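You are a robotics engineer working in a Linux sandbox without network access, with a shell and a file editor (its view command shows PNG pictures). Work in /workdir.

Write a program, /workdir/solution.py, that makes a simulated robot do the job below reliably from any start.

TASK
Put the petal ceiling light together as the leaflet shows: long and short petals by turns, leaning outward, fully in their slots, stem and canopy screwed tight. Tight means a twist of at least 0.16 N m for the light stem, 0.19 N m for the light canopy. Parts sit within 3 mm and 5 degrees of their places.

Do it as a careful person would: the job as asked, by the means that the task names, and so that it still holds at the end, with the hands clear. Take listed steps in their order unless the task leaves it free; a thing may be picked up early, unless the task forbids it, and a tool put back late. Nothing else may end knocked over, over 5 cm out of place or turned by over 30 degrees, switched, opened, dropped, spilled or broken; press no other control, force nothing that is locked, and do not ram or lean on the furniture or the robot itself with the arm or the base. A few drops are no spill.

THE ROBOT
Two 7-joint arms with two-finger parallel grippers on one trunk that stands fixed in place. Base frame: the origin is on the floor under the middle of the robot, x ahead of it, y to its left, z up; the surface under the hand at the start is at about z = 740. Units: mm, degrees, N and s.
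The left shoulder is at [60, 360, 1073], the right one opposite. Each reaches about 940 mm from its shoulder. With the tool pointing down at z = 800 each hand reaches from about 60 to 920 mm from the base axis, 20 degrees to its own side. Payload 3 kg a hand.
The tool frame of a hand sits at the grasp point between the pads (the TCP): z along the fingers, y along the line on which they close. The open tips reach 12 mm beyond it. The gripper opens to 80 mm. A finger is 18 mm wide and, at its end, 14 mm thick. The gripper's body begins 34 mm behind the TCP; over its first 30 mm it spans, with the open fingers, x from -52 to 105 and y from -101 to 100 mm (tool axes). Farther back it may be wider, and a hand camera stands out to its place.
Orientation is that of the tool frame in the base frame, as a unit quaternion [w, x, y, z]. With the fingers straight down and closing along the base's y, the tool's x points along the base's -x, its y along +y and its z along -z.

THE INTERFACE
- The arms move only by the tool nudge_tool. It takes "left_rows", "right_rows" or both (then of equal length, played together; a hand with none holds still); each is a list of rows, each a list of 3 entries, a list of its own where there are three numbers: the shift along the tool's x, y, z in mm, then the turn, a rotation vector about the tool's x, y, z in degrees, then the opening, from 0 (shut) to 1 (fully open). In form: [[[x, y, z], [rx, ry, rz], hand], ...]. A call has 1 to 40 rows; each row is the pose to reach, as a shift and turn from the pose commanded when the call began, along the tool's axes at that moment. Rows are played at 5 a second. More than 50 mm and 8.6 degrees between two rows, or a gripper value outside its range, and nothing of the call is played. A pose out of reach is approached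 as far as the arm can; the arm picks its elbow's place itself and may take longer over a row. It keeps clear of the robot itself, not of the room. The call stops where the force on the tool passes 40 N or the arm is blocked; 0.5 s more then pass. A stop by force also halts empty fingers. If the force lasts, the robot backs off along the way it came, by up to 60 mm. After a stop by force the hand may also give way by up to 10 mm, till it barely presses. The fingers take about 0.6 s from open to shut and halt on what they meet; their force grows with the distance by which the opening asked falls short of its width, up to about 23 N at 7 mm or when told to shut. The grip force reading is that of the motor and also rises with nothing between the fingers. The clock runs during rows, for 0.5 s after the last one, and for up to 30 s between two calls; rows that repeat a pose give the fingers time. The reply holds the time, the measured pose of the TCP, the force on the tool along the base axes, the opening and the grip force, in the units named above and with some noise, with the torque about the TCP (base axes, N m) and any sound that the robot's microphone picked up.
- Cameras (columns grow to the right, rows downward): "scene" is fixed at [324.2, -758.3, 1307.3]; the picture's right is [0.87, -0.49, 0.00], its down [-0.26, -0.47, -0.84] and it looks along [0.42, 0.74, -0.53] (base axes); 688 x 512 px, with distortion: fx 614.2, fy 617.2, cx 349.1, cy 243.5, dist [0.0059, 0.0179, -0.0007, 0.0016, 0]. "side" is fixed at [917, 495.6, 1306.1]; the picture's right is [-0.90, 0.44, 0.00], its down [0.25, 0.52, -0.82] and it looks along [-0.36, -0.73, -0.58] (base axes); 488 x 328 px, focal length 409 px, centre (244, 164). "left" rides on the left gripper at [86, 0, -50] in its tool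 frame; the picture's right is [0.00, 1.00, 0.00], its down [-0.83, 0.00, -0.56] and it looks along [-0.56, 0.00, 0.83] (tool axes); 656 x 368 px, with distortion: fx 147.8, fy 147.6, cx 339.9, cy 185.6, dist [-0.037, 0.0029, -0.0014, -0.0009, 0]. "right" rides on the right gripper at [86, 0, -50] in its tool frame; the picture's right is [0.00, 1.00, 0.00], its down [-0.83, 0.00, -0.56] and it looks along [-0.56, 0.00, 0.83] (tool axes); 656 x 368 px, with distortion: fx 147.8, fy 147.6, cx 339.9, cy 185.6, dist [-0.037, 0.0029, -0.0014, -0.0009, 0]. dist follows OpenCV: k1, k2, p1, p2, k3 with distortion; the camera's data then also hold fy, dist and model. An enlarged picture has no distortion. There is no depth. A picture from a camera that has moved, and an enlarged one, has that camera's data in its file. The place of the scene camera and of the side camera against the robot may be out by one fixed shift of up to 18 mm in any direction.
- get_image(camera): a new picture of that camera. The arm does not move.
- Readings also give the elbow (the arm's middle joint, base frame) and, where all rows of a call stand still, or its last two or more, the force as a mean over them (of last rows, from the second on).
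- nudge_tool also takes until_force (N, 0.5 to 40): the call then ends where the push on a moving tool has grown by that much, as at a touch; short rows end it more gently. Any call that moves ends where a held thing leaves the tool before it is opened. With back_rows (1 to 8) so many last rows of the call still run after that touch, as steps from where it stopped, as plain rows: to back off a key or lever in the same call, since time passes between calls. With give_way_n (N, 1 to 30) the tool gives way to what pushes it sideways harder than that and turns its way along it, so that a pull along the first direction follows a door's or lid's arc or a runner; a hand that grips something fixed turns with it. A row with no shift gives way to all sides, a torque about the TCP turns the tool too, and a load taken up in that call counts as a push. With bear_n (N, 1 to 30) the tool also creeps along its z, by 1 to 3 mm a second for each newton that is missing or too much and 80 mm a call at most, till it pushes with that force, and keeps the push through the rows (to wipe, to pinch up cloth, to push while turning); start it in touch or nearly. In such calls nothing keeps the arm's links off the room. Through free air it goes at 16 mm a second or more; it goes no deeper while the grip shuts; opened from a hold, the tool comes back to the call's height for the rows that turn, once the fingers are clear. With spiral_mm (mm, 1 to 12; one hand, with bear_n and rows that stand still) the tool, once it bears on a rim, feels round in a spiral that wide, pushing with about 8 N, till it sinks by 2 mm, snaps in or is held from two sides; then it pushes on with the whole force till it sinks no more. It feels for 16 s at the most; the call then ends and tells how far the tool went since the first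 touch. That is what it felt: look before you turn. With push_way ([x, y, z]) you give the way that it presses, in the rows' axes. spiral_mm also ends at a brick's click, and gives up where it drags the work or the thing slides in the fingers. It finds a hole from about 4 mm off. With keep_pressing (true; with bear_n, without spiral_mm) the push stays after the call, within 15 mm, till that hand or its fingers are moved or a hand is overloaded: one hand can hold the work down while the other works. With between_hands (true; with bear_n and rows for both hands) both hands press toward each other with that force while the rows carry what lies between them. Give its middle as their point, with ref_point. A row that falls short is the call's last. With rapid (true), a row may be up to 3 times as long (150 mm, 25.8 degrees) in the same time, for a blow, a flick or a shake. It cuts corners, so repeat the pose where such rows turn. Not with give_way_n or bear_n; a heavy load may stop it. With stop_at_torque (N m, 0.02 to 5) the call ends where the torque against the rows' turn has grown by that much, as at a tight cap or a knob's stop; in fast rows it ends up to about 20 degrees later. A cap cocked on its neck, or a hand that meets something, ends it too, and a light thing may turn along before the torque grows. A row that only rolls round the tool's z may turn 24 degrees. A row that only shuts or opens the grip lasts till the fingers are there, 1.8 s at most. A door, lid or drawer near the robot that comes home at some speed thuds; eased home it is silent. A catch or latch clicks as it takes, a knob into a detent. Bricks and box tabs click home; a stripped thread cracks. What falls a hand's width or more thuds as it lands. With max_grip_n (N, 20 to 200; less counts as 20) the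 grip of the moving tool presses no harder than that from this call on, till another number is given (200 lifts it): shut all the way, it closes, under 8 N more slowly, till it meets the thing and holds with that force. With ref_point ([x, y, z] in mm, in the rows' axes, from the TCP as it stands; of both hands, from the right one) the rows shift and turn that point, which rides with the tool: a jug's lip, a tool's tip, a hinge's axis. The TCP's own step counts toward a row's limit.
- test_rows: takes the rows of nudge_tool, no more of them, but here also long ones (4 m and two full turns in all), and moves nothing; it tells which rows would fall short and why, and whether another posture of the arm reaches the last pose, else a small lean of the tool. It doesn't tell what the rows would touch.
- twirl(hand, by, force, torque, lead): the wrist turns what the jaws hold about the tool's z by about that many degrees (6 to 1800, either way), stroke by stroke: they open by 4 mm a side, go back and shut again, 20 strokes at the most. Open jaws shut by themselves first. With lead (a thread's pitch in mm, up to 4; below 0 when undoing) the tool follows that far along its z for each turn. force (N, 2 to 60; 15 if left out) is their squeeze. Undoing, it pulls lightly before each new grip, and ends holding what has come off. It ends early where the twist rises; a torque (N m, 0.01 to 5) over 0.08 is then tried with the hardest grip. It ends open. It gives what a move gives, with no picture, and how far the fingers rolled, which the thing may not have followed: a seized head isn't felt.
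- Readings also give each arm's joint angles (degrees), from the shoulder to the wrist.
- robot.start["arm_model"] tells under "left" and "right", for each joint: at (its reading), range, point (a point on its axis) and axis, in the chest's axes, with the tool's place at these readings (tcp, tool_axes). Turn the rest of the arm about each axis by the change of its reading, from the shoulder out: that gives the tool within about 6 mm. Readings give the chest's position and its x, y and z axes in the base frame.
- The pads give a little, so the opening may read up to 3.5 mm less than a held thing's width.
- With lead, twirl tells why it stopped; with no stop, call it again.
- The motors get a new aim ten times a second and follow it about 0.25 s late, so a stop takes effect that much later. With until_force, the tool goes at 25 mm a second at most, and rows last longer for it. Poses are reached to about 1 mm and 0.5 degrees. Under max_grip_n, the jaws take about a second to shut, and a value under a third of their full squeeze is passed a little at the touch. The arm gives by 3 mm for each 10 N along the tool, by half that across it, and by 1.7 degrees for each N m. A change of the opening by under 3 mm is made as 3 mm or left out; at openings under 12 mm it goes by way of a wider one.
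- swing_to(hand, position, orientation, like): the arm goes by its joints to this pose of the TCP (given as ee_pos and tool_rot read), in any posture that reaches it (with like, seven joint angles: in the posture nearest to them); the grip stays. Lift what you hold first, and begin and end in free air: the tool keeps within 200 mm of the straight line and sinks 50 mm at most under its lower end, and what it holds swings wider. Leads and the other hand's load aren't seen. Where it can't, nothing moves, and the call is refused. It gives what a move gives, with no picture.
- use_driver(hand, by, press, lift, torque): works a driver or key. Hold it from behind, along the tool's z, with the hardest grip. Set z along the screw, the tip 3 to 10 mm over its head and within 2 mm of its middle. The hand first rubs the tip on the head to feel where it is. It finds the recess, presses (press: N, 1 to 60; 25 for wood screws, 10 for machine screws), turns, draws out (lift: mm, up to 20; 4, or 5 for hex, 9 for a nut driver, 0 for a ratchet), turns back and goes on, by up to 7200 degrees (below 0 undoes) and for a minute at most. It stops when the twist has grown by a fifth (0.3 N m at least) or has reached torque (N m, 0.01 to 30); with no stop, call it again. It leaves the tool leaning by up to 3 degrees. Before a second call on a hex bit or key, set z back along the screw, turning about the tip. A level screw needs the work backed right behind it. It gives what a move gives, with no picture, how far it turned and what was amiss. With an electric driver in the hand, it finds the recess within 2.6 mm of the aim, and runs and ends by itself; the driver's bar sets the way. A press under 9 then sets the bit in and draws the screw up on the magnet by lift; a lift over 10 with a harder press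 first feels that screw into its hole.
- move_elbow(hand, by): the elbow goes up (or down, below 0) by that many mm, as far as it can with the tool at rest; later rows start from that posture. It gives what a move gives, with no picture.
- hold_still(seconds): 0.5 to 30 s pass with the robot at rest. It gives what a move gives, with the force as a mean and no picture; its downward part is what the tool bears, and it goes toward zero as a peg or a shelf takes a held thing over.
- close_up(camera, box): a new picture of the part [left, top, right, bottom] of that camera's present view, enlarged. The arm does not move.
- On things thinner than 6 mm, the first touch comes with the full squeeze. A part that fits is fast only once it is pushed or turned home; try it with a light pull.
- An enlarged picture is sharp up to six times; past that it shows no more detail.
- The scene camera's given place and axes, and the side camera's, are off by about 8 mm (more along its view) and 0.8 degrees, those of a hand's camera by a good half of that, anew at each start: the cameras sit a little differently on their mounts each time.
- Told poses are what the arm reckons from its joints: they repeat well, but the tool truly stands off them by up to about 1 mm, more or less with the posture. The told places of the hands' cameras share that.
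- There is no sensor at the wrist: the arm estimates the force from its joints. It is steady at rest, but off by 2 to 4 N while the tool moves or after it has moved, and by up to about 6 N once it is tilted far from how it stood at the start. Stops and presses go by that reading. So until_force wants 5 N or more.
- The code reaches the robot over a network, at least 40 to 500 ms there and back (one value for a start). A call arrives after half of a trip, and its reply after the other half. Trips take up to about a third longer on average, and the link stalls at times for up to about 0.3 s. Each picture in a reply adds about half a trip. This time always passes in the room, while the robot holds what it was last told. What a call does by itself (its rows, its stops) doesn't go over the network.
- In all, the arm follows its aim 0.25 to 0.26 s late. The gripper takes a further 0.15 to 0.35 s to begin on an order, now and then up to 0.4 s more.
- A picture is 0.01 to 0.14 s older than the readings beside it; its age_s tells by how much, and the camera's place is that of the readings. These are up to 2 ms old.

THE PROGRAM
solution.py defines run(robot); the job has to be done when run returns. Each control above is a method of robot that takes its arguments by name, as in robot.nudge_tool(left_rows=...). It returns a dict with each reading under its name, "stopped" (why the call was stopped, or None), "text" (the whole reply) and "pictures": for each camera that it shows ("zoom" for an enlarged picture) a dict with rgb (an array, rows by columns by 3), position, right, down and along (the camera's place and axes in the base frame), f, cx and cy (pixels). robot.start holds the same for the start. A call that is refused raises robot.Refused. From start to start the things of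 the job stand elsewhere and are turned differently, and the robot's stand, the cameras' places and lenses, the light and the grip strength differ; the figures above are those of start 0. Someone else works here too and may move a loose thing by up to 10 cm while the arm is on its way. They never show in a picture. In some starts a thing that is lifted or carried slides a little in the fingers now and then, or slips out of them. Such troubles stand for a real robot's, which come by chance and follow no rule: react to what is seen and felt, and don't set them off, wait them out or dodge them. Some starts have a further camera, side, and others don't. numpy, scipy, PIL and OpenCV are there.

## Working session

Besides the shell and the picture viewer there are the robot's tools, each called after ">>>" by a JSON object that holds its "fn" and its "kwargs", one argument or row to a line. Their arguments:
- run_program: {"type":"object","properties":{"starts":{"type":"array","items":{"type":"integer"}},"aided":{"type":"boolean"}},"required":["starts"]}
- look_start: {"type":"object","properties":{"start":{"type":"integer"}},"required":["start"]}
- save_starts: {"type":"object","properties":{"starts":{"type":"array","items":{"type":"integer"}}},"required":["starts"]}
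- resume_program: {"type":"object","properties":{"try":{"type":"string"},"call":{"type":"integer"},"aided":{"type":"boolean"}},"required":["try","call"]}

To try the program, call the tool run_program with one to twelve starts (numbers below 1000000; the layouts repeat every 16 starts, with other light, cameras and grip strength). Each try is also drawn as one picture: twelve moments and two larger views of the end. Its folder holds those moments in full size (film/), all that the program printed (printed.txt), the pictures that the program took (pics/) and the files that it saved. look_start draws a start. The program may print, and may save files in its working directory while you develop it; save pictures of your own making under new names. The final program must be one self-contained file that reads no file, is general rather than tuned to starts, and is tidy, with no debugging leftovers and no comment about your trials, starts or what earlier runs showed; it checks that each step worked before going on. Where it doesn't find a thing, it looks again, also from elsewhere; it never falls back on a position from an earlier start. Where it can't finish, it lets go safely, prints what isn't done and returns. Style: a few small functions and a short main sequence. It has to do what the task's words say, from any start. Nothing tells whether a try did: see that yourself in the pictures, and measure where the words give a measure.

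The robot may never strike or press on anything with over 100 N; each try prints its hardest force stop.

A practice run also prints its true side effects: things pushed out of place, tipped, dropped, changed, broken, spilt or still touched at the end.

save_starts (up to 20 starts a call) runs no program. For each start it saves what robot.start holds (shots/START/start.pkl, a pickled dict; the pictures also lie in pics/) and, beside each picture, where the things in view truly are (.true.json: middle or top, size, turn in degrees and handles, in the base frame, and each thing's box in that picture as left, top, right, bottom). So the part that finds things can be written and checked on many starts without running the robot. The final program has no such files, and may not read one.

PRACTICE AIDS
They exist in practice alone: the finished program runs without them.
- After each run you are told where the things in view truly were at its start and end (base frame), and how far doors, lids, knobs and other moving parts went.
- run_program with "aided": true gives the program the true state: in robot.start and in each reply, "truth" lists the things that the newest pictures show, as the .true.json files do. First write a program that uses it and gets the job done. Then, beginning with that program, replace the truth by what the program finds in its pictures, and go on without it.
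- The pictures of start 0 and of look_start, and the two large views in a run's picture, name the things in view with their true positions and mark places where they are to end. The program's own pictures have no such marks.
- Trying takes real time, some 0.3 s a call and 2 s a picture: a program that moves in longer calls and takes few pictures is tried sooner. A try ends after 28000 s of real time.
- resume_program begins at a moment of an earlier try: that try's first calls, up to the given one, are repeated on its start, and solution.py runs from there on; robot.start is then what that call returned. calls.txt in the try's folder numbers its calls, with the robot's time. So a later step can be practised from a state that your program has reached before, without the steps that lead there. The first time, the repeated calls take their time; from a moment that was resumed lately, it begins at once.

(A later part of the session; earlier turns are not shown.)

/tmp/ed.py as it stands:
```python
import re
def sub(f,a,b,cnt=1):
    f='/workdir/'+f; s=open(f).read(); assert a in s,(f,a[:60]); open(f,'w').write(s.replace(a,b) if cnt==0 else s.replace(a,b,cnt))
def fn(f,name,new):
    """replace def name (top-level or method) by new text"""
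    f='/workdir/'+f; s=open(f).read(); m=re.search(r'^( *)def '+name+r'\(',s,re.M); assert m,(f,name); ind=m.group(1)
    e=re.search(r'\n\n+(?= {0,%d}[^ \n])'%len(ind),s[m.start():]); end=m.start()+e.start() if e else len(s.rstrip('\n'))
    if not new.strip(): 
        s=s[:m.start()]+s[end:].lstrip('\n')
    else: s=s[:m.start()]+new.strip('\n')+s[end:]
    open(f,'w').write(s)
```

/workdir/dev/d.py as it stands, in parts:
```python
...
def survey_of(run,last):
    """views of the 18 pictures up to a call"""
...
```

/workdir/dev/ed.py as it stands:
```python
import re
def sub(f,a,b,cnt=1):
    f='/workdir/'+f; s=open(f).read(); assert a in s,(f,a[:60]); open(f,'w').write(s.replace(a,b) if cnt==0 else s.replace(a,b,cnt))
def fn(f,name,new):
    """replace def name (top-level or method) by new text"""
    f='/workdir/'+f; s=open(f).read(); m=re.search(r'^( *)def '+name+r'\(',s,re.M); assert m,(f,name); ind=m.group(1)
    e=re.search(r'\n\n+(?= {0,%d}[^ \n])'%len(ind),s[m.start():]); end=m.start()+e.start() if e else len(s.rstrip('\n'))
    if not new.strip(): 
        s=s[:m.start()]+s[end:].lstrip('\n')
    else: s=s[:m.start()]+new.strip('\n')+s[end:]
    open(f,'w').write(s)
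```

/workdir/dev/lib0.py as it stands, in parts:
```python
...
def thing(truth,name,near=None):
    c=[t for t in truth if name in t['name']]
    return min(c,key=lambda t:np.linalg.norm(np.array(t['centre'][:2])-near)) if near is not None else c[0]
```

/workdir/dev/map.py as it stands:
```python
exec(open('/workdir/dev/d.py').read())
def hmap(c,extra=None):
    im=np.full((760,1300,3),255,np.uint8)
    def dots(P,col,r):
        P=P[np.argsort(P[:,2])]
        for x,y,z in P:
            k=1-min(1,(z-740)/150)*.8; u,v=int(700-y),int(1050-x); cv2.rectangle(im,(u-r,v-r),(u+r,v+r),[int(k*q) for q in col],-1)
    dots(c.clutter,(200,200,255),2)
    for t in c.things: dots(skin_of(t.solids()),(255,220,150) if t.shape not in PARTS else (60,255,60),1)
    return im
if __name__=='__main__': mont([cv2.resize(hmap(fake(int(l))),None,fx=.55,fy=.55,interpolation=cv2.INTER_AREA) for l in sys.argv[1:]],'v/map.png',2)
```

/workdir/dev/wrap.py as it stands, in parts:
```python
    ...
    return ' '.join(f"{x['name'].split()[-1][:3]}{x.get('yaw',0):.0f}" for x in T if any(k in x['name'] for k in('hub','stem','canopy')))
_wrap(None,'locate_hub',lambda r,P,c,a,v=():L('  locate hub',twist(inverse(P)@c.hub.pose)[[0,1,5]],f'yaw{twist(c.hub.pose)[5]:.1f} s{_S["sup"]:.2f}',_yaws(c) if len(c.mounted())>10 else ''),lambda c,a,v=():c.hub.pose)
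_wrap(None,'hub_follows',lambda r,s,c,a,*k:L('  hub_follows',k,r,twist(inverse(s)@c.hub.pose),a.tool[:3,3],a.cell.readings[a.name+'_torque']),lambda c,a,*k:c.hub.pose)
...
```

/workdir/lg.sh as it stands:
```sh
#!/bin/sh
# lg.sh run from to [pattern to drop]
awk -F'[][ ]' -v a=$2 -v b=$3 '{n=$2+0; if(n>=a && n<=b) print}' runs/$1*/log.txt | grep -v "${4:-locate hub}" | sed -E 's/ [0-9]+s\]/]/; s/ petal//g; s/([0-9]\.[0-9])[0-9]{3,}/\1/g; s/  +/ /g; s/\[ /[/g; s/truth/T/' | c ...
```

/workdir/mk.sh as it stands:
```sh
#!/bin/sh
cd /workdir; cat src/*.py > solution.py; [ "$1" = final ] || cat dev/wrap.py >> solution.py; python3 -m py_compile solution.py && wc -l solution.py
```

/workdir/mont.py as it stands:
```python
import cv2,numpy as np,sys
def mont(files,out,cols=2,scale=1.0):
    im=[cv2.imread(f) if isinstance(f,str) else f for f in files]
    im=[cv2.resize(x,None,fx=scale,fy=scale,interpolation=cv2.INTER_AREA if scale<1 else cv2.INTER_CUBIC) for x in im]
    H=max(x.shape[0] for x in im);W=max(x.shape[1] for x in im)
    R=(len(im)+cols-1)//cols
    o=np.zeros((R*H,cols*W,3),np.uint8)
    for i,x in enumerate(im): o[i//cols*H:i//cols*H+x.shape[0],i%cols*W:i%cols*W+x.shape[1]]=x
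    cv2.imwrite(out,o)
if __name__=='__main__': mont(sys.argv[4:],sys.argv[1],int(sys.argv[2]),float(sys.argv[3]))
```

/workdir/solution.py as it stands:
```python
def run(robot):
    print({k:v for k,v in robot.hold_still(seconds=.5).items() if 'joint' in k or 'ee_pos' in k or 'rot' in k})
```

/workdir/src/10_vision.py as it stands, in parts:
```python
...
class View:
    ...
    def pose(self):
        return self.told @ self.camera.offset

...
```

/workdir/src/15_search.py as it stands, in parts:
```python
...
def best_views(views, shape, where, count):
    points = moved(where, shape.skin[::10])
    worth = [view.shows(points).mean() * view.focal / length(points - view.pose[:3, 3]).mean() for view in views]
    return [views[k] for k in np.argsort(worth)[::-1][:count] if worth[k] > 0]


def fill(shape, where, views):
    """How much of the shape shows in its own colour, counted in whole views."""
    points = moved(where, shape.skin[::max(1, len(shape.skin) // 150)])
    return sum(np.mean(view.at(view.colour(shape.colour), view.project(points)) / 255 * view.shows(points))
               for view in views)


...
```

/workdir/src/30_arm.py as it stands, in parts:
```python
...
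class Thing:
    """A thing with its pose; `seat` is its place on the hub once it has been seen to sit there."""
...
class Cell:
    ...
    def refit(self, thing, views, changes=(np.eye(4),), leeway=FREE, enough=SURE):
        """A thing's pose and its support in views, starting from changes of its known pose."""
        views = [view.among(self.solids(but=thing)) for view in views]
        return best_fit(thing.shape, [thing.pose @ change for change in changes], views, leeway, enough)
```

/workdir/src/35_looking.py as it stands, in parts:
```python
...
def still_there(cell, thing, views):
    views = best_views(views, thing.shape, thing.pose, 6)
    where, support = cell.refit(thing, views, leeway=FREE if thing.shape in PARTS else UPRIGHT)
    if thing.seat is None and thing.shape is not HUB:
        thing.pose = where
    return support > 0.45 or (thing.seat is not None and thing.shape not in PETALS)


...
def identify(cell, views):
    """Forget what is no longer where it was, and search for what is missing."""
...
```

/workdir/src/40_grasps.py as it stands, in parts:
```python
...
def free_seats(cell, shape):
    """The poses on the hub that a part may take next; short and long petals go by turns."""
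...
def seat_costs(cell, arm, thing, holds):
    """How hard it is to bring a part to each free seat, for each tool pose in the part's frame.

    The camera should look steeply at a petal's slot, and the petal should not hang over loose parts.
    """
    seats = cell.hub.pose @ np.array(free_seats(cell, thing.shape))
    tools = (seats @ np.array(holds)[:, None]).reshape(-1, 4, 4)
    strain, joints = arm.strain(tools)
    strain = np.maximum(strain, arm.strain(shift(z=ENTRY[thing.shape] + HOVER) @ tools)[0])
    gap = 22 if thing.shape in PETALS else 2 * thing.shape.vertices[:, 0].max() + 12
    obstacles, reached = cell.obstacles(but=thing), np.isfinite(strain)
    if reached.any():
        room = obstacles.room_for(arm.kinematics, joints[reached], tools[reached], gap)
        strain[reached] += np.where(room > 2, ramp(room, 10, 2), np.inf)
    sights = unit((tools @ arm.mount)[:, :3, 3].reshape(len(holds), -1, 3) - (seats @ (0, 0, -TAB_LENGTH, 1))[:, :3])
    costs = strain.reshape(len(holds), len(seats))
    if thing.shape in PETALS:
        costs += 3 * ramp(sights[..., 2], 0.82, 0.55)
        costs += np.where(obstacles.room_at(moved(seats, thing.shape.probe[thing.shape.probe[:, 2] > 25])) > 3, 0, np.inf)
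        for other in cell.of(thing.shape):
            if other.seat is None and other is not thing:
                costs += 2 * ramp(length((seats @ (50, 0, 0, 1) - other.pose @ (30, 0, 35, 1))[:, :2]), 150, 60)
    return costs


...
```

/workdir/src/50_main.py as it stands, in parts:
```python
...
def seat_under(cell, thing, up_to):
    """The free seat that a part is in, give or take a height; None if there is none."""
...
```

```bash
cd /workdir/dev && cat > t21.py <<'EOF'
from d import *
for run,n in(('021_start50',884),('021_start57',1005),('021_start56',871)):
  c,V=survey_of(run,n)
  c.things=[t for t in c.things if t.shape not in PARTS]
  for sh in PARTS:
    out=[]
    for seat in free_seats(c,sh)[:2*PARTS[sh]]:
        t=Thing(sh,c.hub.pose@seat); v=best_views(V,sh,t.pose,6); w,s=c.refit(t,v); t.pose=w; out.append(f"{s:.2f}/{fill(sh,w,v):.1f}{'*' if seat_under(c,t,12) is not None else ''}")
    print(sh.name,*out)
EOF
python3 t21.py
```

```text
ring 0.65/2.9* 0.65/2.8*
short petal 0.78/4.1* 0.27/0.3* 0.82/4.1* 0.44/0.1 0.71/3.7* 0.51/0.1 0.81/4.1* 0.43/0.0 0.77/4.4* 0.57/0.0*
long petal 0.06/0.4 0.74/4.8* 0.13/0.5 0.75/4.5* 0.11/1.0 0.74/3.2* 0.10/0.8 0.68/4.1* 0.13/0.9 0.85/4.0*
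stem 0.58/2.5* 0.57/2.4*
canopy 0.21/1.1* 0.21/1.0*
ring 0.79/4.2* 0.79/4.2*
short petal 0.90/4.1* 0.32/0.2 0.71/4.1* 0.30/0.0* 0.76/4.2* 0.44/0.0 0.74/4.0* 0.38/0.0 0.68/3.4* 0.43/0.2*
long petal 0.05/0.2 0.79/3.7* 0.10/0.7 0.53/4.7* 0.08/0.8 0.74/3.7* 0.09/0.4 0.64/4.6* 0.14/0.5 0.74/3.5*
stem 0.10/1.6 0.10/1.6
canopy 0.24/1.1 0.23/1.1*
ring 0.70/4.0* 0.74/4.0*
short petal 0.85/4.7* 0.41/0.0 0.77/4.3* 0.32/0.0 0.76/3.9* 0.45/0.1* 0.80/3.7* 0.41/0.0* 0.68/4.0* 0.09/0.8
long petal 0.05/0.4* 0.84/5.0* 0.13/0.8 0.78/4.8 0.13/1.2 0.71/4.0* 0.11/0.8 0.69/4.5* 0.06/0.4 0.05/0.6*
stem 0.10/0.8 0.10/0.8
canopy 0.28/0.5 0.24/0.5*
```

```bash
cd /workdir/dev && cat > p.py <<'EOF'
from ed import *
sub('src/35_looking.py','''    return support > 0.45 or (thing.seat is not None and thing.shape not in PETALS)''','''    if thing.shape in PETALS:
        return support > 0.45 and fill(thing.shape, where, views) > 1
    return support > 0.45 or thing.seat is not None''')
EOF
python3 p.py; cd ..; ./mk.sh
```

```text
2023 solution.py
```

>>> {"fn": "run_program", "kwargs": {
  "starts": [52,53,54,55,58,59,61,63],
  "aided": true
}}

```text
start 52: the program ran to its end; ended at 1905 s after 838 calls; force stops 0; side effects: none; picture: runs/023_start52/film.png
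truly, at the start (base frame, mm): ceiling light hub middle [516.0, -128.0, 772.0], turned 106.0 degrees; long brass petal middle [384.0, -315.0, 746.0], turned -52.0 degrees; long brass petal middle [623.0, -392.0, 813.0], turned -90.0 degrees; long brass petal middle [669.0, -240.0, 756.0], turned 100.0 degrees; long brass petal middle [747.0, -392.0, 813.0], turned -90.0 degrees; long brass petal middle [809.0, -392.0, 813.0], turned -90.0 degrees; short copper petal middle [833.0, 104.0, 748.0], turned 109.0 degrees; short copper petal middle [661.0, -80.0, 746.0], turned -12.0 degrees; short copper petal middle [685.0, 22.0, 797.0], turned 90.0 degrees; short copper petal middle [623.0, 22.0, 797.0], turned 90.0 degrees; short copper petal middle [398.0, 52.0, 746.0], turned -83.0 degrees; opal light ring middle [671.0, -133.0, 755.0], turned -17.0 degrees; light stem middle [795.0, -163.0, 817.0], turned 90.0 degrees; light canopy middle [795.0, -243.0, 766.0], turned 90.0 degrees; miniature lamp middle [635.0, 175.0, 757.0], turned -94.0 degrees; miniature yellow cushion middle [565.0, 275.0, 753.0], turned -91.0 degrees
truly, at the end (base frame, mm): ceiling light hub middle [516.0, -131.0, 772.0], turned 97.0 degrees; long brass petal middle [447.0, -164.0, 818.0], turned -155.0 degrees; long brass petal middle [552.0, -64.0, 818.0], turned 61.0 degrees; long brass petal middle [464.0, -75.0, 818.0], turned 133.0 degrees; long brass petal middle [591.0, -145.0, 818.0], turned -11.0 degrees; long brass petal middle [525.0, -206.0, 818.0], turned -83.0 degrees; short copper petal middle [508.0, -65.0, 801.0], turned 97.0 degrees; short copper petal middle [576.0, -103.0, 801.0], turned 25.0 degrees; short copper petal middle [484.0, -189.0, 801.0], turned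 -119.0 degrees; short copper petal middle [451.0, -119.0, 801.0], turned 169.0 degrees; short copper petal middle [561.0, -179.0, 801.0], turned -47.0 degrees; opal light ring middle [516.0, -131.0, 781.0], turned 69.0 degrees; light stem middle [516.0, -131.0, 865.0], turned -88.0 degrees; light canopy middle [516.0, -131.0, 944.0], turned 90.0 degrees
calls 838 t1904 cpu262 mem393 [1, 5, 5, 1, 1] []

start 53: the program ran to its end; ended at 872 s after 385 calls; force stops 0; side effects: none; picture: runs/023_start53/film.png
truly, at the start (base frame, mm): ceiling light hub middle [669.0, -119.0, 772.0], turned -101.0 degrees; long brass petal middle [480.0, -263.0, 751.0], turned 99.0 degrees; long brass petal middle [563.0, -327.0, 753.0], turned -149.0 degrees; long brass petal middle [676.0, -289.0, 813.0], turned -95.0 degrees; long brass petal middle [738.0, -295.0, 813.0], turned -95.0 degrees; long brass petal middle [799.0, -301.0, 813.0], turned -95.0 degrees; short copper petal middle [882.0, 159.0, 748.0], turned 96.0 degrees; short copper petal middle [747.0, 122.0, 797.0], turned 90.0 degrees; short copper petal middle [685.0, 122.0, 797.0], turned 90.0 degrees; short copper petal middle [606.0, 238.0, 746.0], turned -158.0 degrees; short copper petal middle [458.0, 115.0, 746.0], turned -169.0 degrees; opal light ring middle [484.0, -60.0, 755.0], turned -134.0 degrees; light stem middle [790.0, -80.0, 817.0], turned 90.0 degrees; light canopy middle [780.0, -146.0, 766.0], turned -11.0 degrees; miniature lamp middle [635.0, 275.0, 757.0], turned -94.0 degrees; miniature plant middle [705.0, 265.0, 764.0], turned -83.0 degrees
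truly, at the end (base frame, mm): ceiling light hub middle [669.0, -119.0, 772.0], turned -101.0 degrees; long brass petal middle [480.0, -263.0, 751.0], turned 99.0 degrees; long brass petal middle [563.0, -327.0, 753.0], turned -149.0 degrees; long brass petal middle [676.0, -289.0, 813.0], turned -95.0 degrees; long brass petal middle [738.0, -295.0, 813.0], turned -95.0 degrees; long brass petal middle [799.0, -301.0, 813.0], turned -95.0 degrees; short copper petal middle [882.0, 159.0, 748.0], turned 96.0 degrees; short copper petal middle [603.0, -128.0, 801.0], turned -173.0 degrees; short copper petal middle [641.0, -60.0, 801.0], turned 115.0 degrees; short copper petal middle [727.0, -151.0, 801.0], turned -29.0 degrees; short copper petal middle [656.0, -184.0, 801.0], turned -101.0 degrees; opal light ring middle [669.0, -119.0, 781.0], turned -76.0 degrees; light stem middle [790.0, -80.0, 817.0], turned 90.0 degrees; light canopy middle [780.0, -146.0, 766.0], turned -11.0 degrees; miniature orange cushion middle [555.0, 450.0, 753.0], turned -92.0 degrees
 'too many'

calls 385 t872 cpu184 mem377 [1, 4, 0, 0, 0] ['339:no grasp is free on short petal', '344:no grasp is free on short petal', '349:no grasp is free on short petal', '354:no grasp is free on short petal', '359:no grasp is free on short petal', '361:short petal cannot be looked at', '367:no grasp is free on short petal', '369:short petal cannot be looked at', '375:no grasp is free on short petal', '377:short petal cannot be looked at', '383:no grasp is free on short petal', '385:short petal cannot be looked at']

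start 54: the program ran to its end; ended at 1818 s after 927 calls; force stops 1, the hardest at 41 N; side effects: light canopy is still touched; picture: runs/023_start54/film.png
truly, at the start (base frame, mm): ceiling light hub middle [361.0, -302.0, 772.0], turned -71.0 degrees; long brass petal middle [472.0, -326.0, 753.0], turned -107.0 degrees; long brass petal middle [515.0, -266.0, 813.0], turned -75.0 degrees; long brass petal middle [575.0, -251.0, 813.0], turned -75.0 degrees; long brass petal middle [635.0, -432.0, 746.0], turned -50.0 degrees; long brass petal middle [695.0, -220.0, 813.0], turned -75.0 degrees; short copper petal middle [735.0, 119.0, 797.0], turned 93.0 degrees; short copper petal middle [673.0, 115.0, 797.0], turned 93.0 degrees; short copper petal middle [611.0, 111.0, 797.0], turned 93.0 degrees; short copper petal middle [549.0, 108.0, 797.0], turned 93.0 degrees; short copper petal middle [547.0, -37.0, 746.0], turned -24.0 degrees; opal light ring middle [690.0, -14.0, 755.0], turned 144.0 degrees; light stem middle [785.0, -102.0, 817.0], turned 91.0 degrees; light canopy middle [797.0, -175.0, 766.0], turned -174.0 degrees; copper petal block middle [611.0, 114.0, 751.0], turned 93.0 degrees; brass petal block middle [573.0, -243.0, 751.0], turned -75.0 degrees
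truly, at the end (base frame, mm): ceiling light hub middle [361.0, -302.0, 772.0], turned -71.0 degrees; long brass petal middle [559.0, -62.0, 746.0], turned 161.0 degrees; long brass petal middle [422.0, -256.0, 818.0], turned 37.0 degrees; long brass petal middle [337.0, -230.0, 818.0], turned 109.0 degrees; long brass petal middle [339.0, -375.0, 818.0], turned -107.0 degrees; long brass petal middle [423.0, -346.0, 818.0], turned -35.0 degrees; short copper petal middle [308.0, -341.0, 801.0], turned -143.0 degrees; short copper petal middle [381.0, -239.0, 801.0], turned 73.0 degrees; short copper petal middle [307.0, -264.0, 801.0], turned 145.0 degrees; short copper petal middle [382.0, -364.0, 801.0], turned -71.0 degrees; short copper petal middle [427.0, -301.0, 801.0], turned 1.0 degrees; opal light ring middle [361.0, -302.0, 781.0], turned -64.0 degrees; light stem middle [785.0, -102.0, 817.0], turned 91.0 degrees; light canopy middle [639.0, 92.0, 963.0], turned -160.0 degrees; copper petal block middle [611.0, 115.0, 751.0], turned 93.0 degrees; miniature plant middle [705.0, 265.0, 764.0], turned -83.0 degrees
 'too many'

calls 918 t1818 cpu321 mem368 [1, 5, 4, 0, 0] ['330:short petal is not in right hand', '696:right arm was stopped: stopped in row 2 ', '815:no grasp is free on long petal', '902:nudge_tool was refused: row 1 steps fart', '904:nudge_tool was refused: row 1 steps fart', '906:nudge_tool was refused: row 1 steps fart', '908:nudge_tool was refused: row 1 steps fart', '910:nudge_tool was refused: row 1 steps fart', '912:nudge_tool was refused: row 1 steps fart', '914:nudge_tool was refused: row 1 steps fart', '916:nudge_tool was refused: row 1 steps fart', '918:nudge_tool was refused: row 1 steps fart']

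start 55: the program ran to its end; ended at 1160 s after 559 calls; force stops 0; side effects: none; picture: runs/023_start55/film.png
truly, at the start (base frame, mm): ceiling light hub middle [589.0, 21.0, 772.0], turned -85.0 degrees; long brass petal middle [492.0, -227.0, 748.0], turned -114.0 degrees; long brass petal middle [550.0, -121.0, 748.0], turned 69.0 degrees; long brass petal middle [719.0, -71.0, 748.0], turned 170.0 degrees; long brass petal middle [747.0, -192.0, 813.0], turned -90.0 degrees; long brass petal middle [809.0, -192.0, 813.0], turned -90.0 degrees; short copper petal middle [864.0, 274.0, 747.0], turned 82.0 degrees; short copper petal middle [722.0, 301.0, 748.0], turned 14.0 degrees; short copper petal middle [621.0, 131.0, 746.0], turned 0.0 degrees; short copper petal middle [580.0, 223.0, 773.0], turned 87.0 degrees; short copper petal middle [419.0, 266.0, 746.0], turned -103.0 degrees; opal light ring middle [728.0, 79.0, 755.0], turned 171.0 degrees; light stem middle [790.0, 20.0, 817.0], turned 90.0 degrees; light canopy middle [790.0, -60.0, 766.0], turned 90.0 degrees; miniature lamp middle [635.0, 375.0, 757.0], turned -94.0 degrees; miniature plant middle [705.0, 365.0, 764.0], turned -83.0 degrees
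truly, at the end (base frame, mm): ceiling light hub middle [589.0, 21.0, 772.0], turned -85.0 degrees; long brass petal middle [492.0, -227.0, 748.0], turned -114.0 degrees; long brass petal middle [550.0, -121.0, 748.0], turned 69.0 degrees; long brass petal middle [719.0, -71.0, 748.0], turned 170.0 degrees; long brass petal middle [747.0, -192.0, 813.0], turned -90.0 degrees; long brass petal middle [809.0, -192.0, 813.0], turned -90.0 degrees; short copper petal middle [864.0, 274.0, 747.0], turned 82.0 degrees; short copper petal middle [547.0, 72.0, 801.0], turned 131.0 degrees; short copper petal middle [595.0, -44.0, 801.0], turned -85.0 degrees; short copper petal middle [624.0, 78.0, 801.0], turned 59.0 degrees; short copper petal middle [528.0, -4.0, 801.0], turned -157.0 degrees; opal light ring middle [589.0, 22.0, 781.0], turned 8.0 degrees; light stem middle [790.0, 20.0, 817.0], turned 90.0 degrees; light canopy middle [790.0, -60.0, 766.0], turned 90.0 degrees; miniature orange cushion middle [555.0, 550.0, 753.0], turned -92.0 degrees; miniature yellow cushion middle [565.0, 475.0, 753.0], turned -91.0 degrees
 'too many'

calls 559 t1160 cpu231 mem383 [1, 4, 0, 0, 0] ['254:short petal is not in right hand', '316:short petal is not in right hand', '521:no grasp is free on short petal', '526:no grasp is free on short petal', '531:no grasp is free on short petal', '536:no grasp is free on short petal', '541:no grasp is free on short petal', '543:short petal cannot be looked at', '549:no grasp is free on short petal', '551:short petal cannot be looked at', '557:no grasp is free on short petal', '559:short petal cannot be looked at']

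start 58: the program ran to its end; ended at 2421 s after 998 calls; force stops 0; side effects: none; picture: runs/023_start58/film.png
truly, at the start (base frame, mm): ceiling light hub middle [592.0, -42.0, 772.0], turned -127.0 degrees; long brass petal middle [441.0, -98.0, 746.0], turned -101.0 degrees; long brass petal middle [656.0, -281.0, 813.0], turned -91.0 degrees; long brass petal middle [718.0, -282.0, 813.0], turned -91.0 degrees; long brass petal middle [780.0, -283.0, 813.0], turned -91.0 degrees; long brass petal middle [842.0, -285.0, 813.0], turned -91.0 degrees; short copper petal middle [937.0, 260.0, 752.0], turned -159.0 degrees; short copper petal middle [781.0, 211.0, 773.0], turned 73.0 degrees; short copper petal middle [653.0, 140.0, 748.0], turned 171.0 degrees; short copper petal middle [638.0, 220.0, 797.0], turned 91.0 degrees; short copper petal middle [581.0, 122.0, 746.0], turned -134.0 degrees; opal light ring middle [719.0, -72.0, 755.0], turned 148.0 degrees; light stem middle [826.0, -64.0, 817.0], turned 94.0 degrees; light canopy middle [831.0, -144.0, 766.0], turned 94.0 degrees; miniature lamp middle [685.0, 325.0, 757.0], turned -94.0 degrees; miniature yellow cushion middle [615.0, 425.0, 753.0], turned -91.0 degrees
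truly, at the end (base frame, mm): ceiling light hub middle [589.0, -42.0, 772.0], turned -143.0 degrees; long brass petal middle [527.0, 2.0, 818.0], turned 145.0 degrees; long brass petal middle [614.0, -113.0, 818.0], turned -71.0 degrees; long brass petal middle [611.0, 31.0, 818.0], turned 73.0 degrees; long brass petal middle [665.0, -40.0, 818.0], turned 1.0 degrees; long brass petal middle [528.0, -87.0, 818.0], turned -143.0 degrees; short copper petal middle [568.0, 21.0, 801.0], turned 109.0 degrees; short copper petal middle [643.0, -79.0, 801.0], turned -35.0 degrees; short copper petal middle [642.0, -2.0, 801.0], turned 37.0 degrees; short copper petal middle [523.0, -43.0, 801.0], turned -179.0 degrees; short copper petal middle [569.0, -105.0, 801.0], turned -107.0 degrees; opal light ring middle [589.0, -41.0, 781.0], turned -17.0 degrees; light stem middle [589.0, -42.0, 865.0], turned -66.0 degrees; light canopy middle [589.0, -42.0, 944.0], turned 78.0 degrees
calls 997 t2421 cpu304 mem376 [1, 5, 5, 1, 1] ['418:short petal cannot be looked at', '665:nudge_tool was refused: row 1 steps fart']

start 59: the program ran to its end; ended at 1898 s after 848 calls; force stops 0; side effects: none; picture: runs/023_start59/film.png
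truly, at the start (base frame, mm): ceiling light hub middle [537.0, -43.0, 772.0], turned 169.0 degrees; long brass petal middle [407.0, -125.0, 746.0], turned 108.0 degrees; long brass petal middle [623.0, -242.0, 813.0], turned -90.0 degrees; long brass petal middle [685.0, -242.0, 813.0], turned -90.0 degrees; long brass petal middle [747.0, -242.0, 813.0], turned -90.0 degrees; long brass petal middle [809.0, -242.0, 813.0], turned -90.0 degrees; short copper petal middle [816.0, 281.0, 748.0], turned 126.0 degrees; short copper petal middle [747.0, 172.0, 797.0], turned 90.0 degrees; short copper petal middle [700.0, 281.0, 751.0], turned 85.0 degrees; short copper petal middle [583.0, 235.0, 748.0], turned 41.0 degrees; short copper petal middle [440.0, 176.0, 748.0], turned -118.0 degrees; opal light ring middle [651.0, -78.0, 755.0], turned -115.0 degrees; light stem middle [753.0, -25.0, 817.0], turned 93.0 degrees; light canopy middle [757.0, -105.0, 766.0], turned 93.0 degrees; miniature lamp middle [635.0, 325.0, 757.0], turned -94.0 degrees; miniature yellow cushion middle [565.0, 425.0, 753.0], turned -91.0 degrees
truly, at the end (base frame, mm): ceiling light hub middle [538.0, -35.0, 772.0], turned 148.0 degrees; long brass petal middle [479.0, -84.0, 818.0], turned -140.0 degrees; long brass petal middle [566.0, -106.0, 818.0], turned -68.0 degrees; long brass petal middle [556.0, 39.0, 818.0], turned 76.0 degrees; long brass petal middle [614.0, -30.0, 818.0], turned 4.0 degrees; long brass petal middle [473.0, 5.0, 818.0], turned 148.0 degrees; short copper petal middle [522.0, -99.0, 801.0], turned -104.0 degrees; short copper petal middle [588.0, 7.0, 801.0], turned 40.0 degrees; short copper petal middle [593.0, -70.0, 801.0], turned -32.0 degrees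; short copper petal middle [513.0, 26.0, 801.0], turned 112.0 degrees; short copper petal middle [472.0, -40.0, 801.0], turned -176.0 degrees; opal light ring middle [537.0, -35.0, 781.0], turned 17.0 degrees; light stem middle [538.0, -35.0, 865.0], turned -114.0 degrees; light canopy middle [538.0, -35.0, 944.0], turned 23.0 degrees; miniature orange cushion middle [555.0, 500.0, 753.0], turned -92.0 degrees; miniature yellow cushion middle [565.0, 425.0, 753.0], turned -91.0 degrees
calls 848 t1898 cpu253 mem381 [1, 5, 5, 1, 1] []

start 61: the program ran to its end; ended at 1478 s after 604 calls; force stops 0; side effects: none; picture: runs/023_start61/film.png
truly, at the start (base frame, mm): ceiling light hub middle [508.0, -98.0, 772.0], turned -177.0 degrees; long brass petal middle [611.0, -507.0, 760.0], turned -41.0 degrees; long brass petal middle [636.0, -199.0, 746.0], turned -146.0 degrees; long brass petal middle [691.0, -392.0, 813.0], turned -68.0 degrees; long brass petal middle [749.0, -369.0, 813.0], turned -68.0 degrees; long brass petal middle [806.0, -346.0, 813.0], turned -68.0 degrees; short copper petal middle [859.0, 72.0, 797.0], turned 90.0 degrees; short copper petal middle [861.0, 174.0, 746.0], turned 64.0 degrees; short copper petal middle [735.0, 72.0, 797.0], turned 90.0 degrees; short copper petal middle [624.0, -20.0, 746.0], turned -30.0 degrees; short copper petal middle [578.0, 71.0, 753.0], turned 147.0 degrees; opal light ring middle [586.0, 186.0, 755.0], turned -58.0 degrees; light stem middle [783.0, -149.0, 817.0], turned 86.0 degrees; light canopy middle [778.0, -229.0, 766.0], turned 86.0 degrees; miniature lamp middle [685.0, 225.0, 757.0], turned -94.0 degrees; miniature plant middle [755.0, 215.0, 764.0],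 turned -83.0 degrees
truly, at the end (base frame, mm): ceiling light hub middle [508.0, -98.0, 772.0], turned -177.0 degrees; long brass petal middle [611.0, -507.0, 760.0], turned -41.0 degrees; long brass petal middle [636.0, -199.0, 746.0], turned -146.0 degrees; long brass petal middle [691.0, -392.0, 813.0], turned -68.0 degrees; long brass petal middle [749.0, -369.0, 813.0], turned -68.0 degrees; long brass petal middle [806.0, -346.0, 813.0], turned -68.0 degrees; short copper petal middle [563.0, -134.0, 801.0], turned -33.0 degrees; short copper petal middle [861.0, 174.0, 746.0], turned 64.0 degrees; short copper petal middle [491.0, -162.0, 801.0], turned -105.0 degrees; short copper petal middle [442.0, -102.0, 801.0], turned -177.0 degrees; short copper petal middle [559.0, -57.0, 801.0], turned 39.0 degrees; opal light ring middle [509.0, -98.0, 781.0], turned 155.0 degrees; light stem middle [783.0, -149.0, 817.0], turned 86.0 degrees; light canopy middle [778.0, -229.0, 766.0], turned 86.0 degrees
 'too many'

calls 604 t1478 cpu255 mem397 [1, 4, 0, 0, 0] ['130:short petal is not in right hand', '354:short petal is not where it was', '408:short petal is not in left hand', '465:short petal is not in left hand', '579:no grasp is free on short petal', '583:no grasp is free on short petal', '587:no grasp is free on short petal', '591:no grasp is free on short petal', '595:no grasp is free on short petal', '597:short petal cannot be looked at', '602:no grasp is free on short petal', '604:short petal cannot be looked at']

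start 63: the program ran to its end; ended at 2167 s after 984 calls; force stops 0; side effects: none; picture: runs/023_start63/film.png
truly, at the start (base frame, mm): ceiling light hub middle [677.0, 34.0, 772.0], turned 15.0 degrees; long brass petal middle [515.0, -334.0, 748.0], turned -141.0 degrees; long brass petal middle [521.0, -268.0, 813.0], turned -82.0 degrees; long brass petal middle [518.0, -206.0, 753.0], turned 64.0 degrees; long brass petal middle [644.0, -252.0, 813.0], turned -82.0 degrees; long brass petal middle [705.0, -243.0, 813.0], turned -82.0 degrees; short copper petal middle [809.0, 172.0, 797.0], turned 90.0 degrees; short copper petal middle [747.0, 172.0, 797.0], turned 90.0 degrees; short copper petal middle [685.0, 172.0, 797.0], turned 90.0 degrees; short copper petal middle [623.0, 172.0, 797.0], turned 90.0 degrees; short copper petal middle [450.0, 12.0, 746.0], turned -119.0 degrees; opal light ring middle [538.0, 286.0, 755.0], turned -135.0 degrees; light stem middle [791.0, -30.0, 817.0], turned 89.0 degrees; light canopy middle [766.0, -100.0, 766.0], turned -125.0 degrees; brass petal block middle [581.0, -252.0, 751.0], turned -82.0 degrees; miniature lamp middle [635.0, 325.0, 757.0], turned -94.0 degrees
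truly, at the end (base frame, mm): ceiling light hub middle [678.0, 25.0, 772.0], turned -12.0 degrees; long brass petal middle [730.0, -32.0, 818.0], turned -48.0 degrees; long brass petal middle [604.0, 40.0, 818.0], turned 168.0 degrees; long brass petal middle [748.0, 57.0, 818.0], turned 25.0 degrees; long brass petal middle [641.0, -41.0, 818.0], turned -119.0 degrees; long brass petal middle [670.0, 100.0, 818.0], turned 96.0 degrees; short copper petal middle [743.0, 11.0, 801.0], turned -12.0 degrees; short copper petal middle [711.0, 82.0, 801.0], turned 61.0 degrees; short copper petal middle [618.0, -2.0, 801.0], turned -155.0 degrees; short copper petal middle [634.0, 73.0, 801.0], turned 132.0 degrees; short copper petal middle [686.0, -41.0, 801.0], turned -84.0 degrees; opal light ring middle [679.0, 25.0, 781.0], turned 177.0 degrees; light stem middle [678.0, 25.0, 865.0], turned -103.0 degrees; light canopy middle [678.0, 25.0, 944.0], turned -12.0 degrees; miniature orange cushion middle [555.0, 500.0, 753.0], turned -92.0 degrees; miniature yellow cushion middle [565.0, 425.0, 753.0], turned -91.0 degrees
calls 984 t2167 cpu441 mem364 [1, 5, 5, 1, 1] ['518:long petal is not where it was', '535:right arm has no clear way']
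```

```bash
cd /workdir; for s in 63 59; do n=$(grep -n "INSTALL stem" runs/023_start$s/log.txt | tail -1 | cut -d: -f1); tail -n +$n runs/023_start$s/log.txt | grep "locate hub\|hub_follows\|twirl\|INSTALL\|inserted" | sed -E 's/ [0-9]+s\]/]/; s/  +/ /g; s/\[ /[/g; s/locate hub//; s/note twirl fingers//' | cut -c1-110 | awk '{printf "%s | ", $0} /hub_follows|INSTALL/{print ""}'; echo; done
```

```text
[809] INSTALL stem | 
[828]  [-0.4 0.2 0.5] yaw-20.5 s0.89 hub15 ste-52 can-125 | [832]  [0.3 -0. -0. ] yaw-20.5 s0.89 hub15 ste-52 can-125 | [838] inserted [-0.2 0.6 7.4] 0.3157017974121934 -120.0 | [839]  rolled: 900.0 strokes: 6 | [840]  rolled: 671.0 strokes: 8 | [841]  rolled: 538.0 strokes: 10 | [842] stop twirl [] the twist at the wrist rose to the torque asked for | [842]  rolled: 32.0 strokes: 2 | [850]  [-0.1 0. 0.5] yaw-20.0 s0.69 hub15 ste-47 can-125 | [858]  [-0.1 -0. -1. ] yaw-21.0 s0.94 hub15 ste-47 can-125 | [861]  [-0.3 -0.1 0.5] yaw-20.5 s0.91 hub15 ste-55 can-125 | [864]  [0.3 0.1 -1. ] yaw-21.5 s0.91 hub15 ste-62 can-125 | [867]  [0.5 -0.9 -1. ] yaw-22.5 s0.86 hub13 ste-67 can-125 | [870]  [-0. -0. -0.5] yaw-23.0 s0.93 hub13 ste-67 can-125 | [873]  [2. -1.2 -3.5] yaw-26.5 s0.89 hub10 ste-71 can-125 | [873] hub_follows (10,) True [2.3 -2.1 0.1 0. 0. -6.5] [675.9 34. 915.1] [0.07, 0.14, 0.0] | 
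[875]  [0. -0. 0.] yaw-26.5 s0.94 hub10 ste-71 can-125 | [878]  [0.2 -1. -1. ] yaw-27.5 s0.93 hub8 ste-73 can-125 | [881]  [0.1 0.1 -0.5] yaw-28.0 s0.92 hub8 ste-74 can-125 | [884]  [1.4 -1.9 -2. ] yaw-30.0 s0.81 hub5 ste-77 can-125 | [887]  [1.4 -2.5 -4. ] yaw-34.0 s0.80 hub1 ste-81 can-125 | [887] hub_follows (7, 8.0) True [3. -5.4 0. 0. 0. -7.5] [678.2 32.7 914.8] [0.05, 0.03, 0.18] | 
[890] INSTALL canopy | 
[912] INSTALL canopy | 
[931]  [-0. -0.9 -0.5] yaw-34.5 s0.84 hub1 ste-81 can51 | [936]  [0. 0.9 -0.5] yaw-35.0 s0.91 hub1 ste-81 can50 | [942] inserted [0.2 -0.2 8.3] 0.00711573649532639 -150.0 | [943]  rolled: 341.0 strokes: 10 | [944]  rolled: 780.0 strokes: 10 | [945] stop twirl [] the twist at the wrist rose to the torque asked for | [945]  rolled: 312.0 strokes: 4 | [953]  [-0.6 0.4 0.5] yaw-34.5 s0.89 hub1 ste-81 can28 | [961]  [0.2 -0.5 -0.5] yaw-35.0 s0.87 hub1 ste-81 can28 | [964]  [0.2 0.3 0. ] yaw-35.0 s0.91 hub1 ste-81 can21 | [967]  [-0.1 -0. 0. ] yaw-35.0 s0.90 hub1 ste-81 can13 | [970]  [0.4 0.1 0. ] yaw-35.0 s0.89 hub1 ste-83 can7 | [973]  [-0.4 0.1 -0.5] yaw-35.5 s0.87 hub0 ste-88 can3 | [976]  [0.8 0.1 -5. ] yaw-40.5 s0.90 hub-5 ste-95 can-5 | [979]  [-0.7 -0.3 -6.5] yaw-47.0 s0.89 hub-11 ste-103 can-12 | [979] hub_follows (18, 8.0) True [0.5 -0.2 0.1 -0. 0. -12.5] [676.4 27.2 954.3] [0.17, -0.05, 0.48] | 

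[699] INSTALL stem | 
[717]  [0.6 -0.3 -0. ] yaw-11.0 s0.96 hub169 ste-69 can93 | [722]  [-0.6 -0.3 -0. ] yaw-11.0 s0.95 hub169 ste-68 can93 | [728] inserted [0.4 0.3 7.5] 0.12702098168224646 -150.0 | [729]  rolled: 497.0 strokes: 9 | [730]  rolled: 608.0 strokes: 9 | [731]  rolled: 610.0 strokes: 11 | [732] stop twirl [] the twist at the wrist rose to the torque asked for | [732]  rolled: 434.0 strokes: 9 | [740]  [0.8 0. 0.5] yaw-10.5 s0.86 hub169 ste-67 can93 | [747]  [-0.4 0.2 -0.5] yaw-11.0 s0.88 hub169 ste-67 can93 | [750]  [0.2 -0.1 0.5] yaw-10.5 s0.79 hub169 ste-75 can93 | [753]  [0.1 -0.5 -1. ] yaw-11.5 s0.83 hub168 ste-83 can93 | [756]  [-0.1 0.2 -0. ] yaw-11.5 s0.89 hub168 ste-83 can93 | [759]  [0.1 -0.3 -0.5] yaw-12.0 s0.91 hub168 ste-85 can93 | [762]  [-1.9 2.4 -5. ] yaw-17.0 s0.77 hub162 ste-91 can93 | [762] hub_follows (10,) True [-1.9 2. -0. -0. 0. -6.5] [537. -43.1 915.1] [-0.12, -0.17, 0.12] | 
[764]  [0.2 -0.1 -0.5] yaw-17.5 s0.91 hub162 ste-91 can93 | [767]  [-0.1 0.5 -0.5] yaw-18.0 s0.87 hub162 ste-92 can93 | [770]  [-0.5 0.4 -0.5] yaw-18.5 s0.82 hub161 ste-93 can93 | [773]  [-0.7 2.7 -4. ] yaw-22.5 s0.77 hub157 ste-97 can93 | [776]  [0.2 1.8 -3. ] yaw-25.5 s0.79 hub154 ste-100 can93 | [776] hub_follows (7, 8.0) True [-0.6 5.4 -0. 0. 0. -8.5] [536.5 -42.4 914.9] [-0.2, 0.11, 0.4] | 
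[779] INSTALL canopy | 
[797]  [-0. 0.5 -0.5] yaw-26.0 s0.88 hub154 ste-100 can37 | [801]  [-0.5 -1. -0.5] yaw-26.5 s0.88 hub154 ste-100 can37 | [807] inserted [0.8 0.9 4.8] 0.12761720101173843 -30.0 | [808]  rolled: 490.0 strokes: 9 | [809]  rolled: 467.0 strokes: 9 | [810]  rolled: 295.0 strokes: 10 | [811] stop twirl [] the twist at the wrist rose to the torque asked for | [811]  rolled: 159.0 strokes: 5 | [819]  [0.6 0.5 -0.5] yaw-27.0 s0.92 hub153 ste-100 can62 | [828]  [0.2 -0.3 1. ] yaw-26.0 s0.93 hub153 ste-100 can62 | [831]  [0.1 0.1 0.5] yaw-25.5 s0.87 hub153 ste-101 can54 | [834]  [-0.2 -0. -0.5] yaw-26.0 s0.90 hub153 ste-101 can46 | [837]  [-0. -0.2 -0. ] yaw-26.0 s0.86 hub153 ste-101 can38 | [840]  [0.1 0.1 -0. ] yaw-26.0 s0.83 hub153 ste-106 can31 | [843]  [0.6 0.5 -6.5] yaw-32.5 s0.92 hub148 ste-114 can23 | [843] hub_follows (18, 8.0) True [0.7 0.2 0. -0. 0. -5.5] [537.8 -35.7 955.5] [-0.25, -0.23, 0.51] | 
```

```bash
cd /workdir && for s in "53 339" "55 521" "61 579"; do set -- $s; ./lg.sh 023_start$1 $(($2-6)) $2 | tail -4; ls runs/023_start$1/o | awk -F_ -v n=$2 '$1>=n-2 && $1<=n'; done; python3 mont.py v/a.png 1 1 runs/023_start53/o/0339_sh.jpg runs/023_start55/o/0521_sh.jpg runs/023_start61/o/0579_sh.jpg; cat dev/t17.py dev/t16.py
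```

```text
[339] plan_drag left short[881 158 748] inf [0.85, 0.0, -0.53] None
[339] TROUBLE Trouble no grasp is free on the short @ install mount bring pick
[339] INSTALL short
[339] chose mount short[881 158 748] left
0339_sh.jpg
[521] plan_drag left short[864 274 747] inf [0.84, 0.17, -0.51] None
[521] TROUBLE Trouble no grasp is free on the short @ install mount bring pick
[521] INSTALL short
[521] chose mount short[864 274 747] left
0521_sh.jpg
[579] plan_drag left short[861 174 746] inf [0.86, 0.01, -0.51] None
[579] TROUBLE Trouble no grasp is free on the short @ install mount bring pick
[579] INSTALL short
[579] chose mount short[861 174 746] left
0579_sh.jpg
from t16 import *
c,th=hard(int(sys.argv[1]),int(sys.argv[2])); arm=c.arms[int(th.pose[1,3]>0)]
obs=c.obstacles(but=th); sp=moved(th.pose,[on_spine(th.shape,a)[0] for a in (0,1,2,3,4,5,6,7)]); print(sp.T.round(), th.pose[2,:3])
ways,wc,free=slides(obs,moved(th.pose,th.shape.probe)); print(wc.reshape(24,5).T.round(1))
tools,costs=presses(arm,obs,sp); print(costs.reshape(8,-1).min(1))
from map import hmap
im=hmap(c); u,v=int(700-sp[4,1]),int(1050-sp[4,0]); cv2.imwrite('/workdir/v/a.png',cv2.resize(im[max(0,v-130):v+130,u-160:u+160],None,fx=2.5,fy=2.5))
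from d import *
import cProfile,pstats
def hard(lay,i=0):
    _,K,k=pickle.load(open(f'/workdir/data/hard{lay}.pkl','rb'))[i]; c=fake(lay); c.things=[Thing(NAMES[n],P) for n,P in K]; return c,c.things[k]
if __name__=='__main__':
    c,th=hard(0); grasps_of(SHORT)
    pr=cProfile.Profile(); pr.enable()
    for t in c.of(SHORT)+c.of(LONG)[:2]:
      for a in c.arms: t0=time.time(); r=best_grasp(c,a,t); print(r[0],time.time()-t0)
    pr.disable(); pstats.Stats(pr).sort_stats('cumtime').print_stats(14)
```

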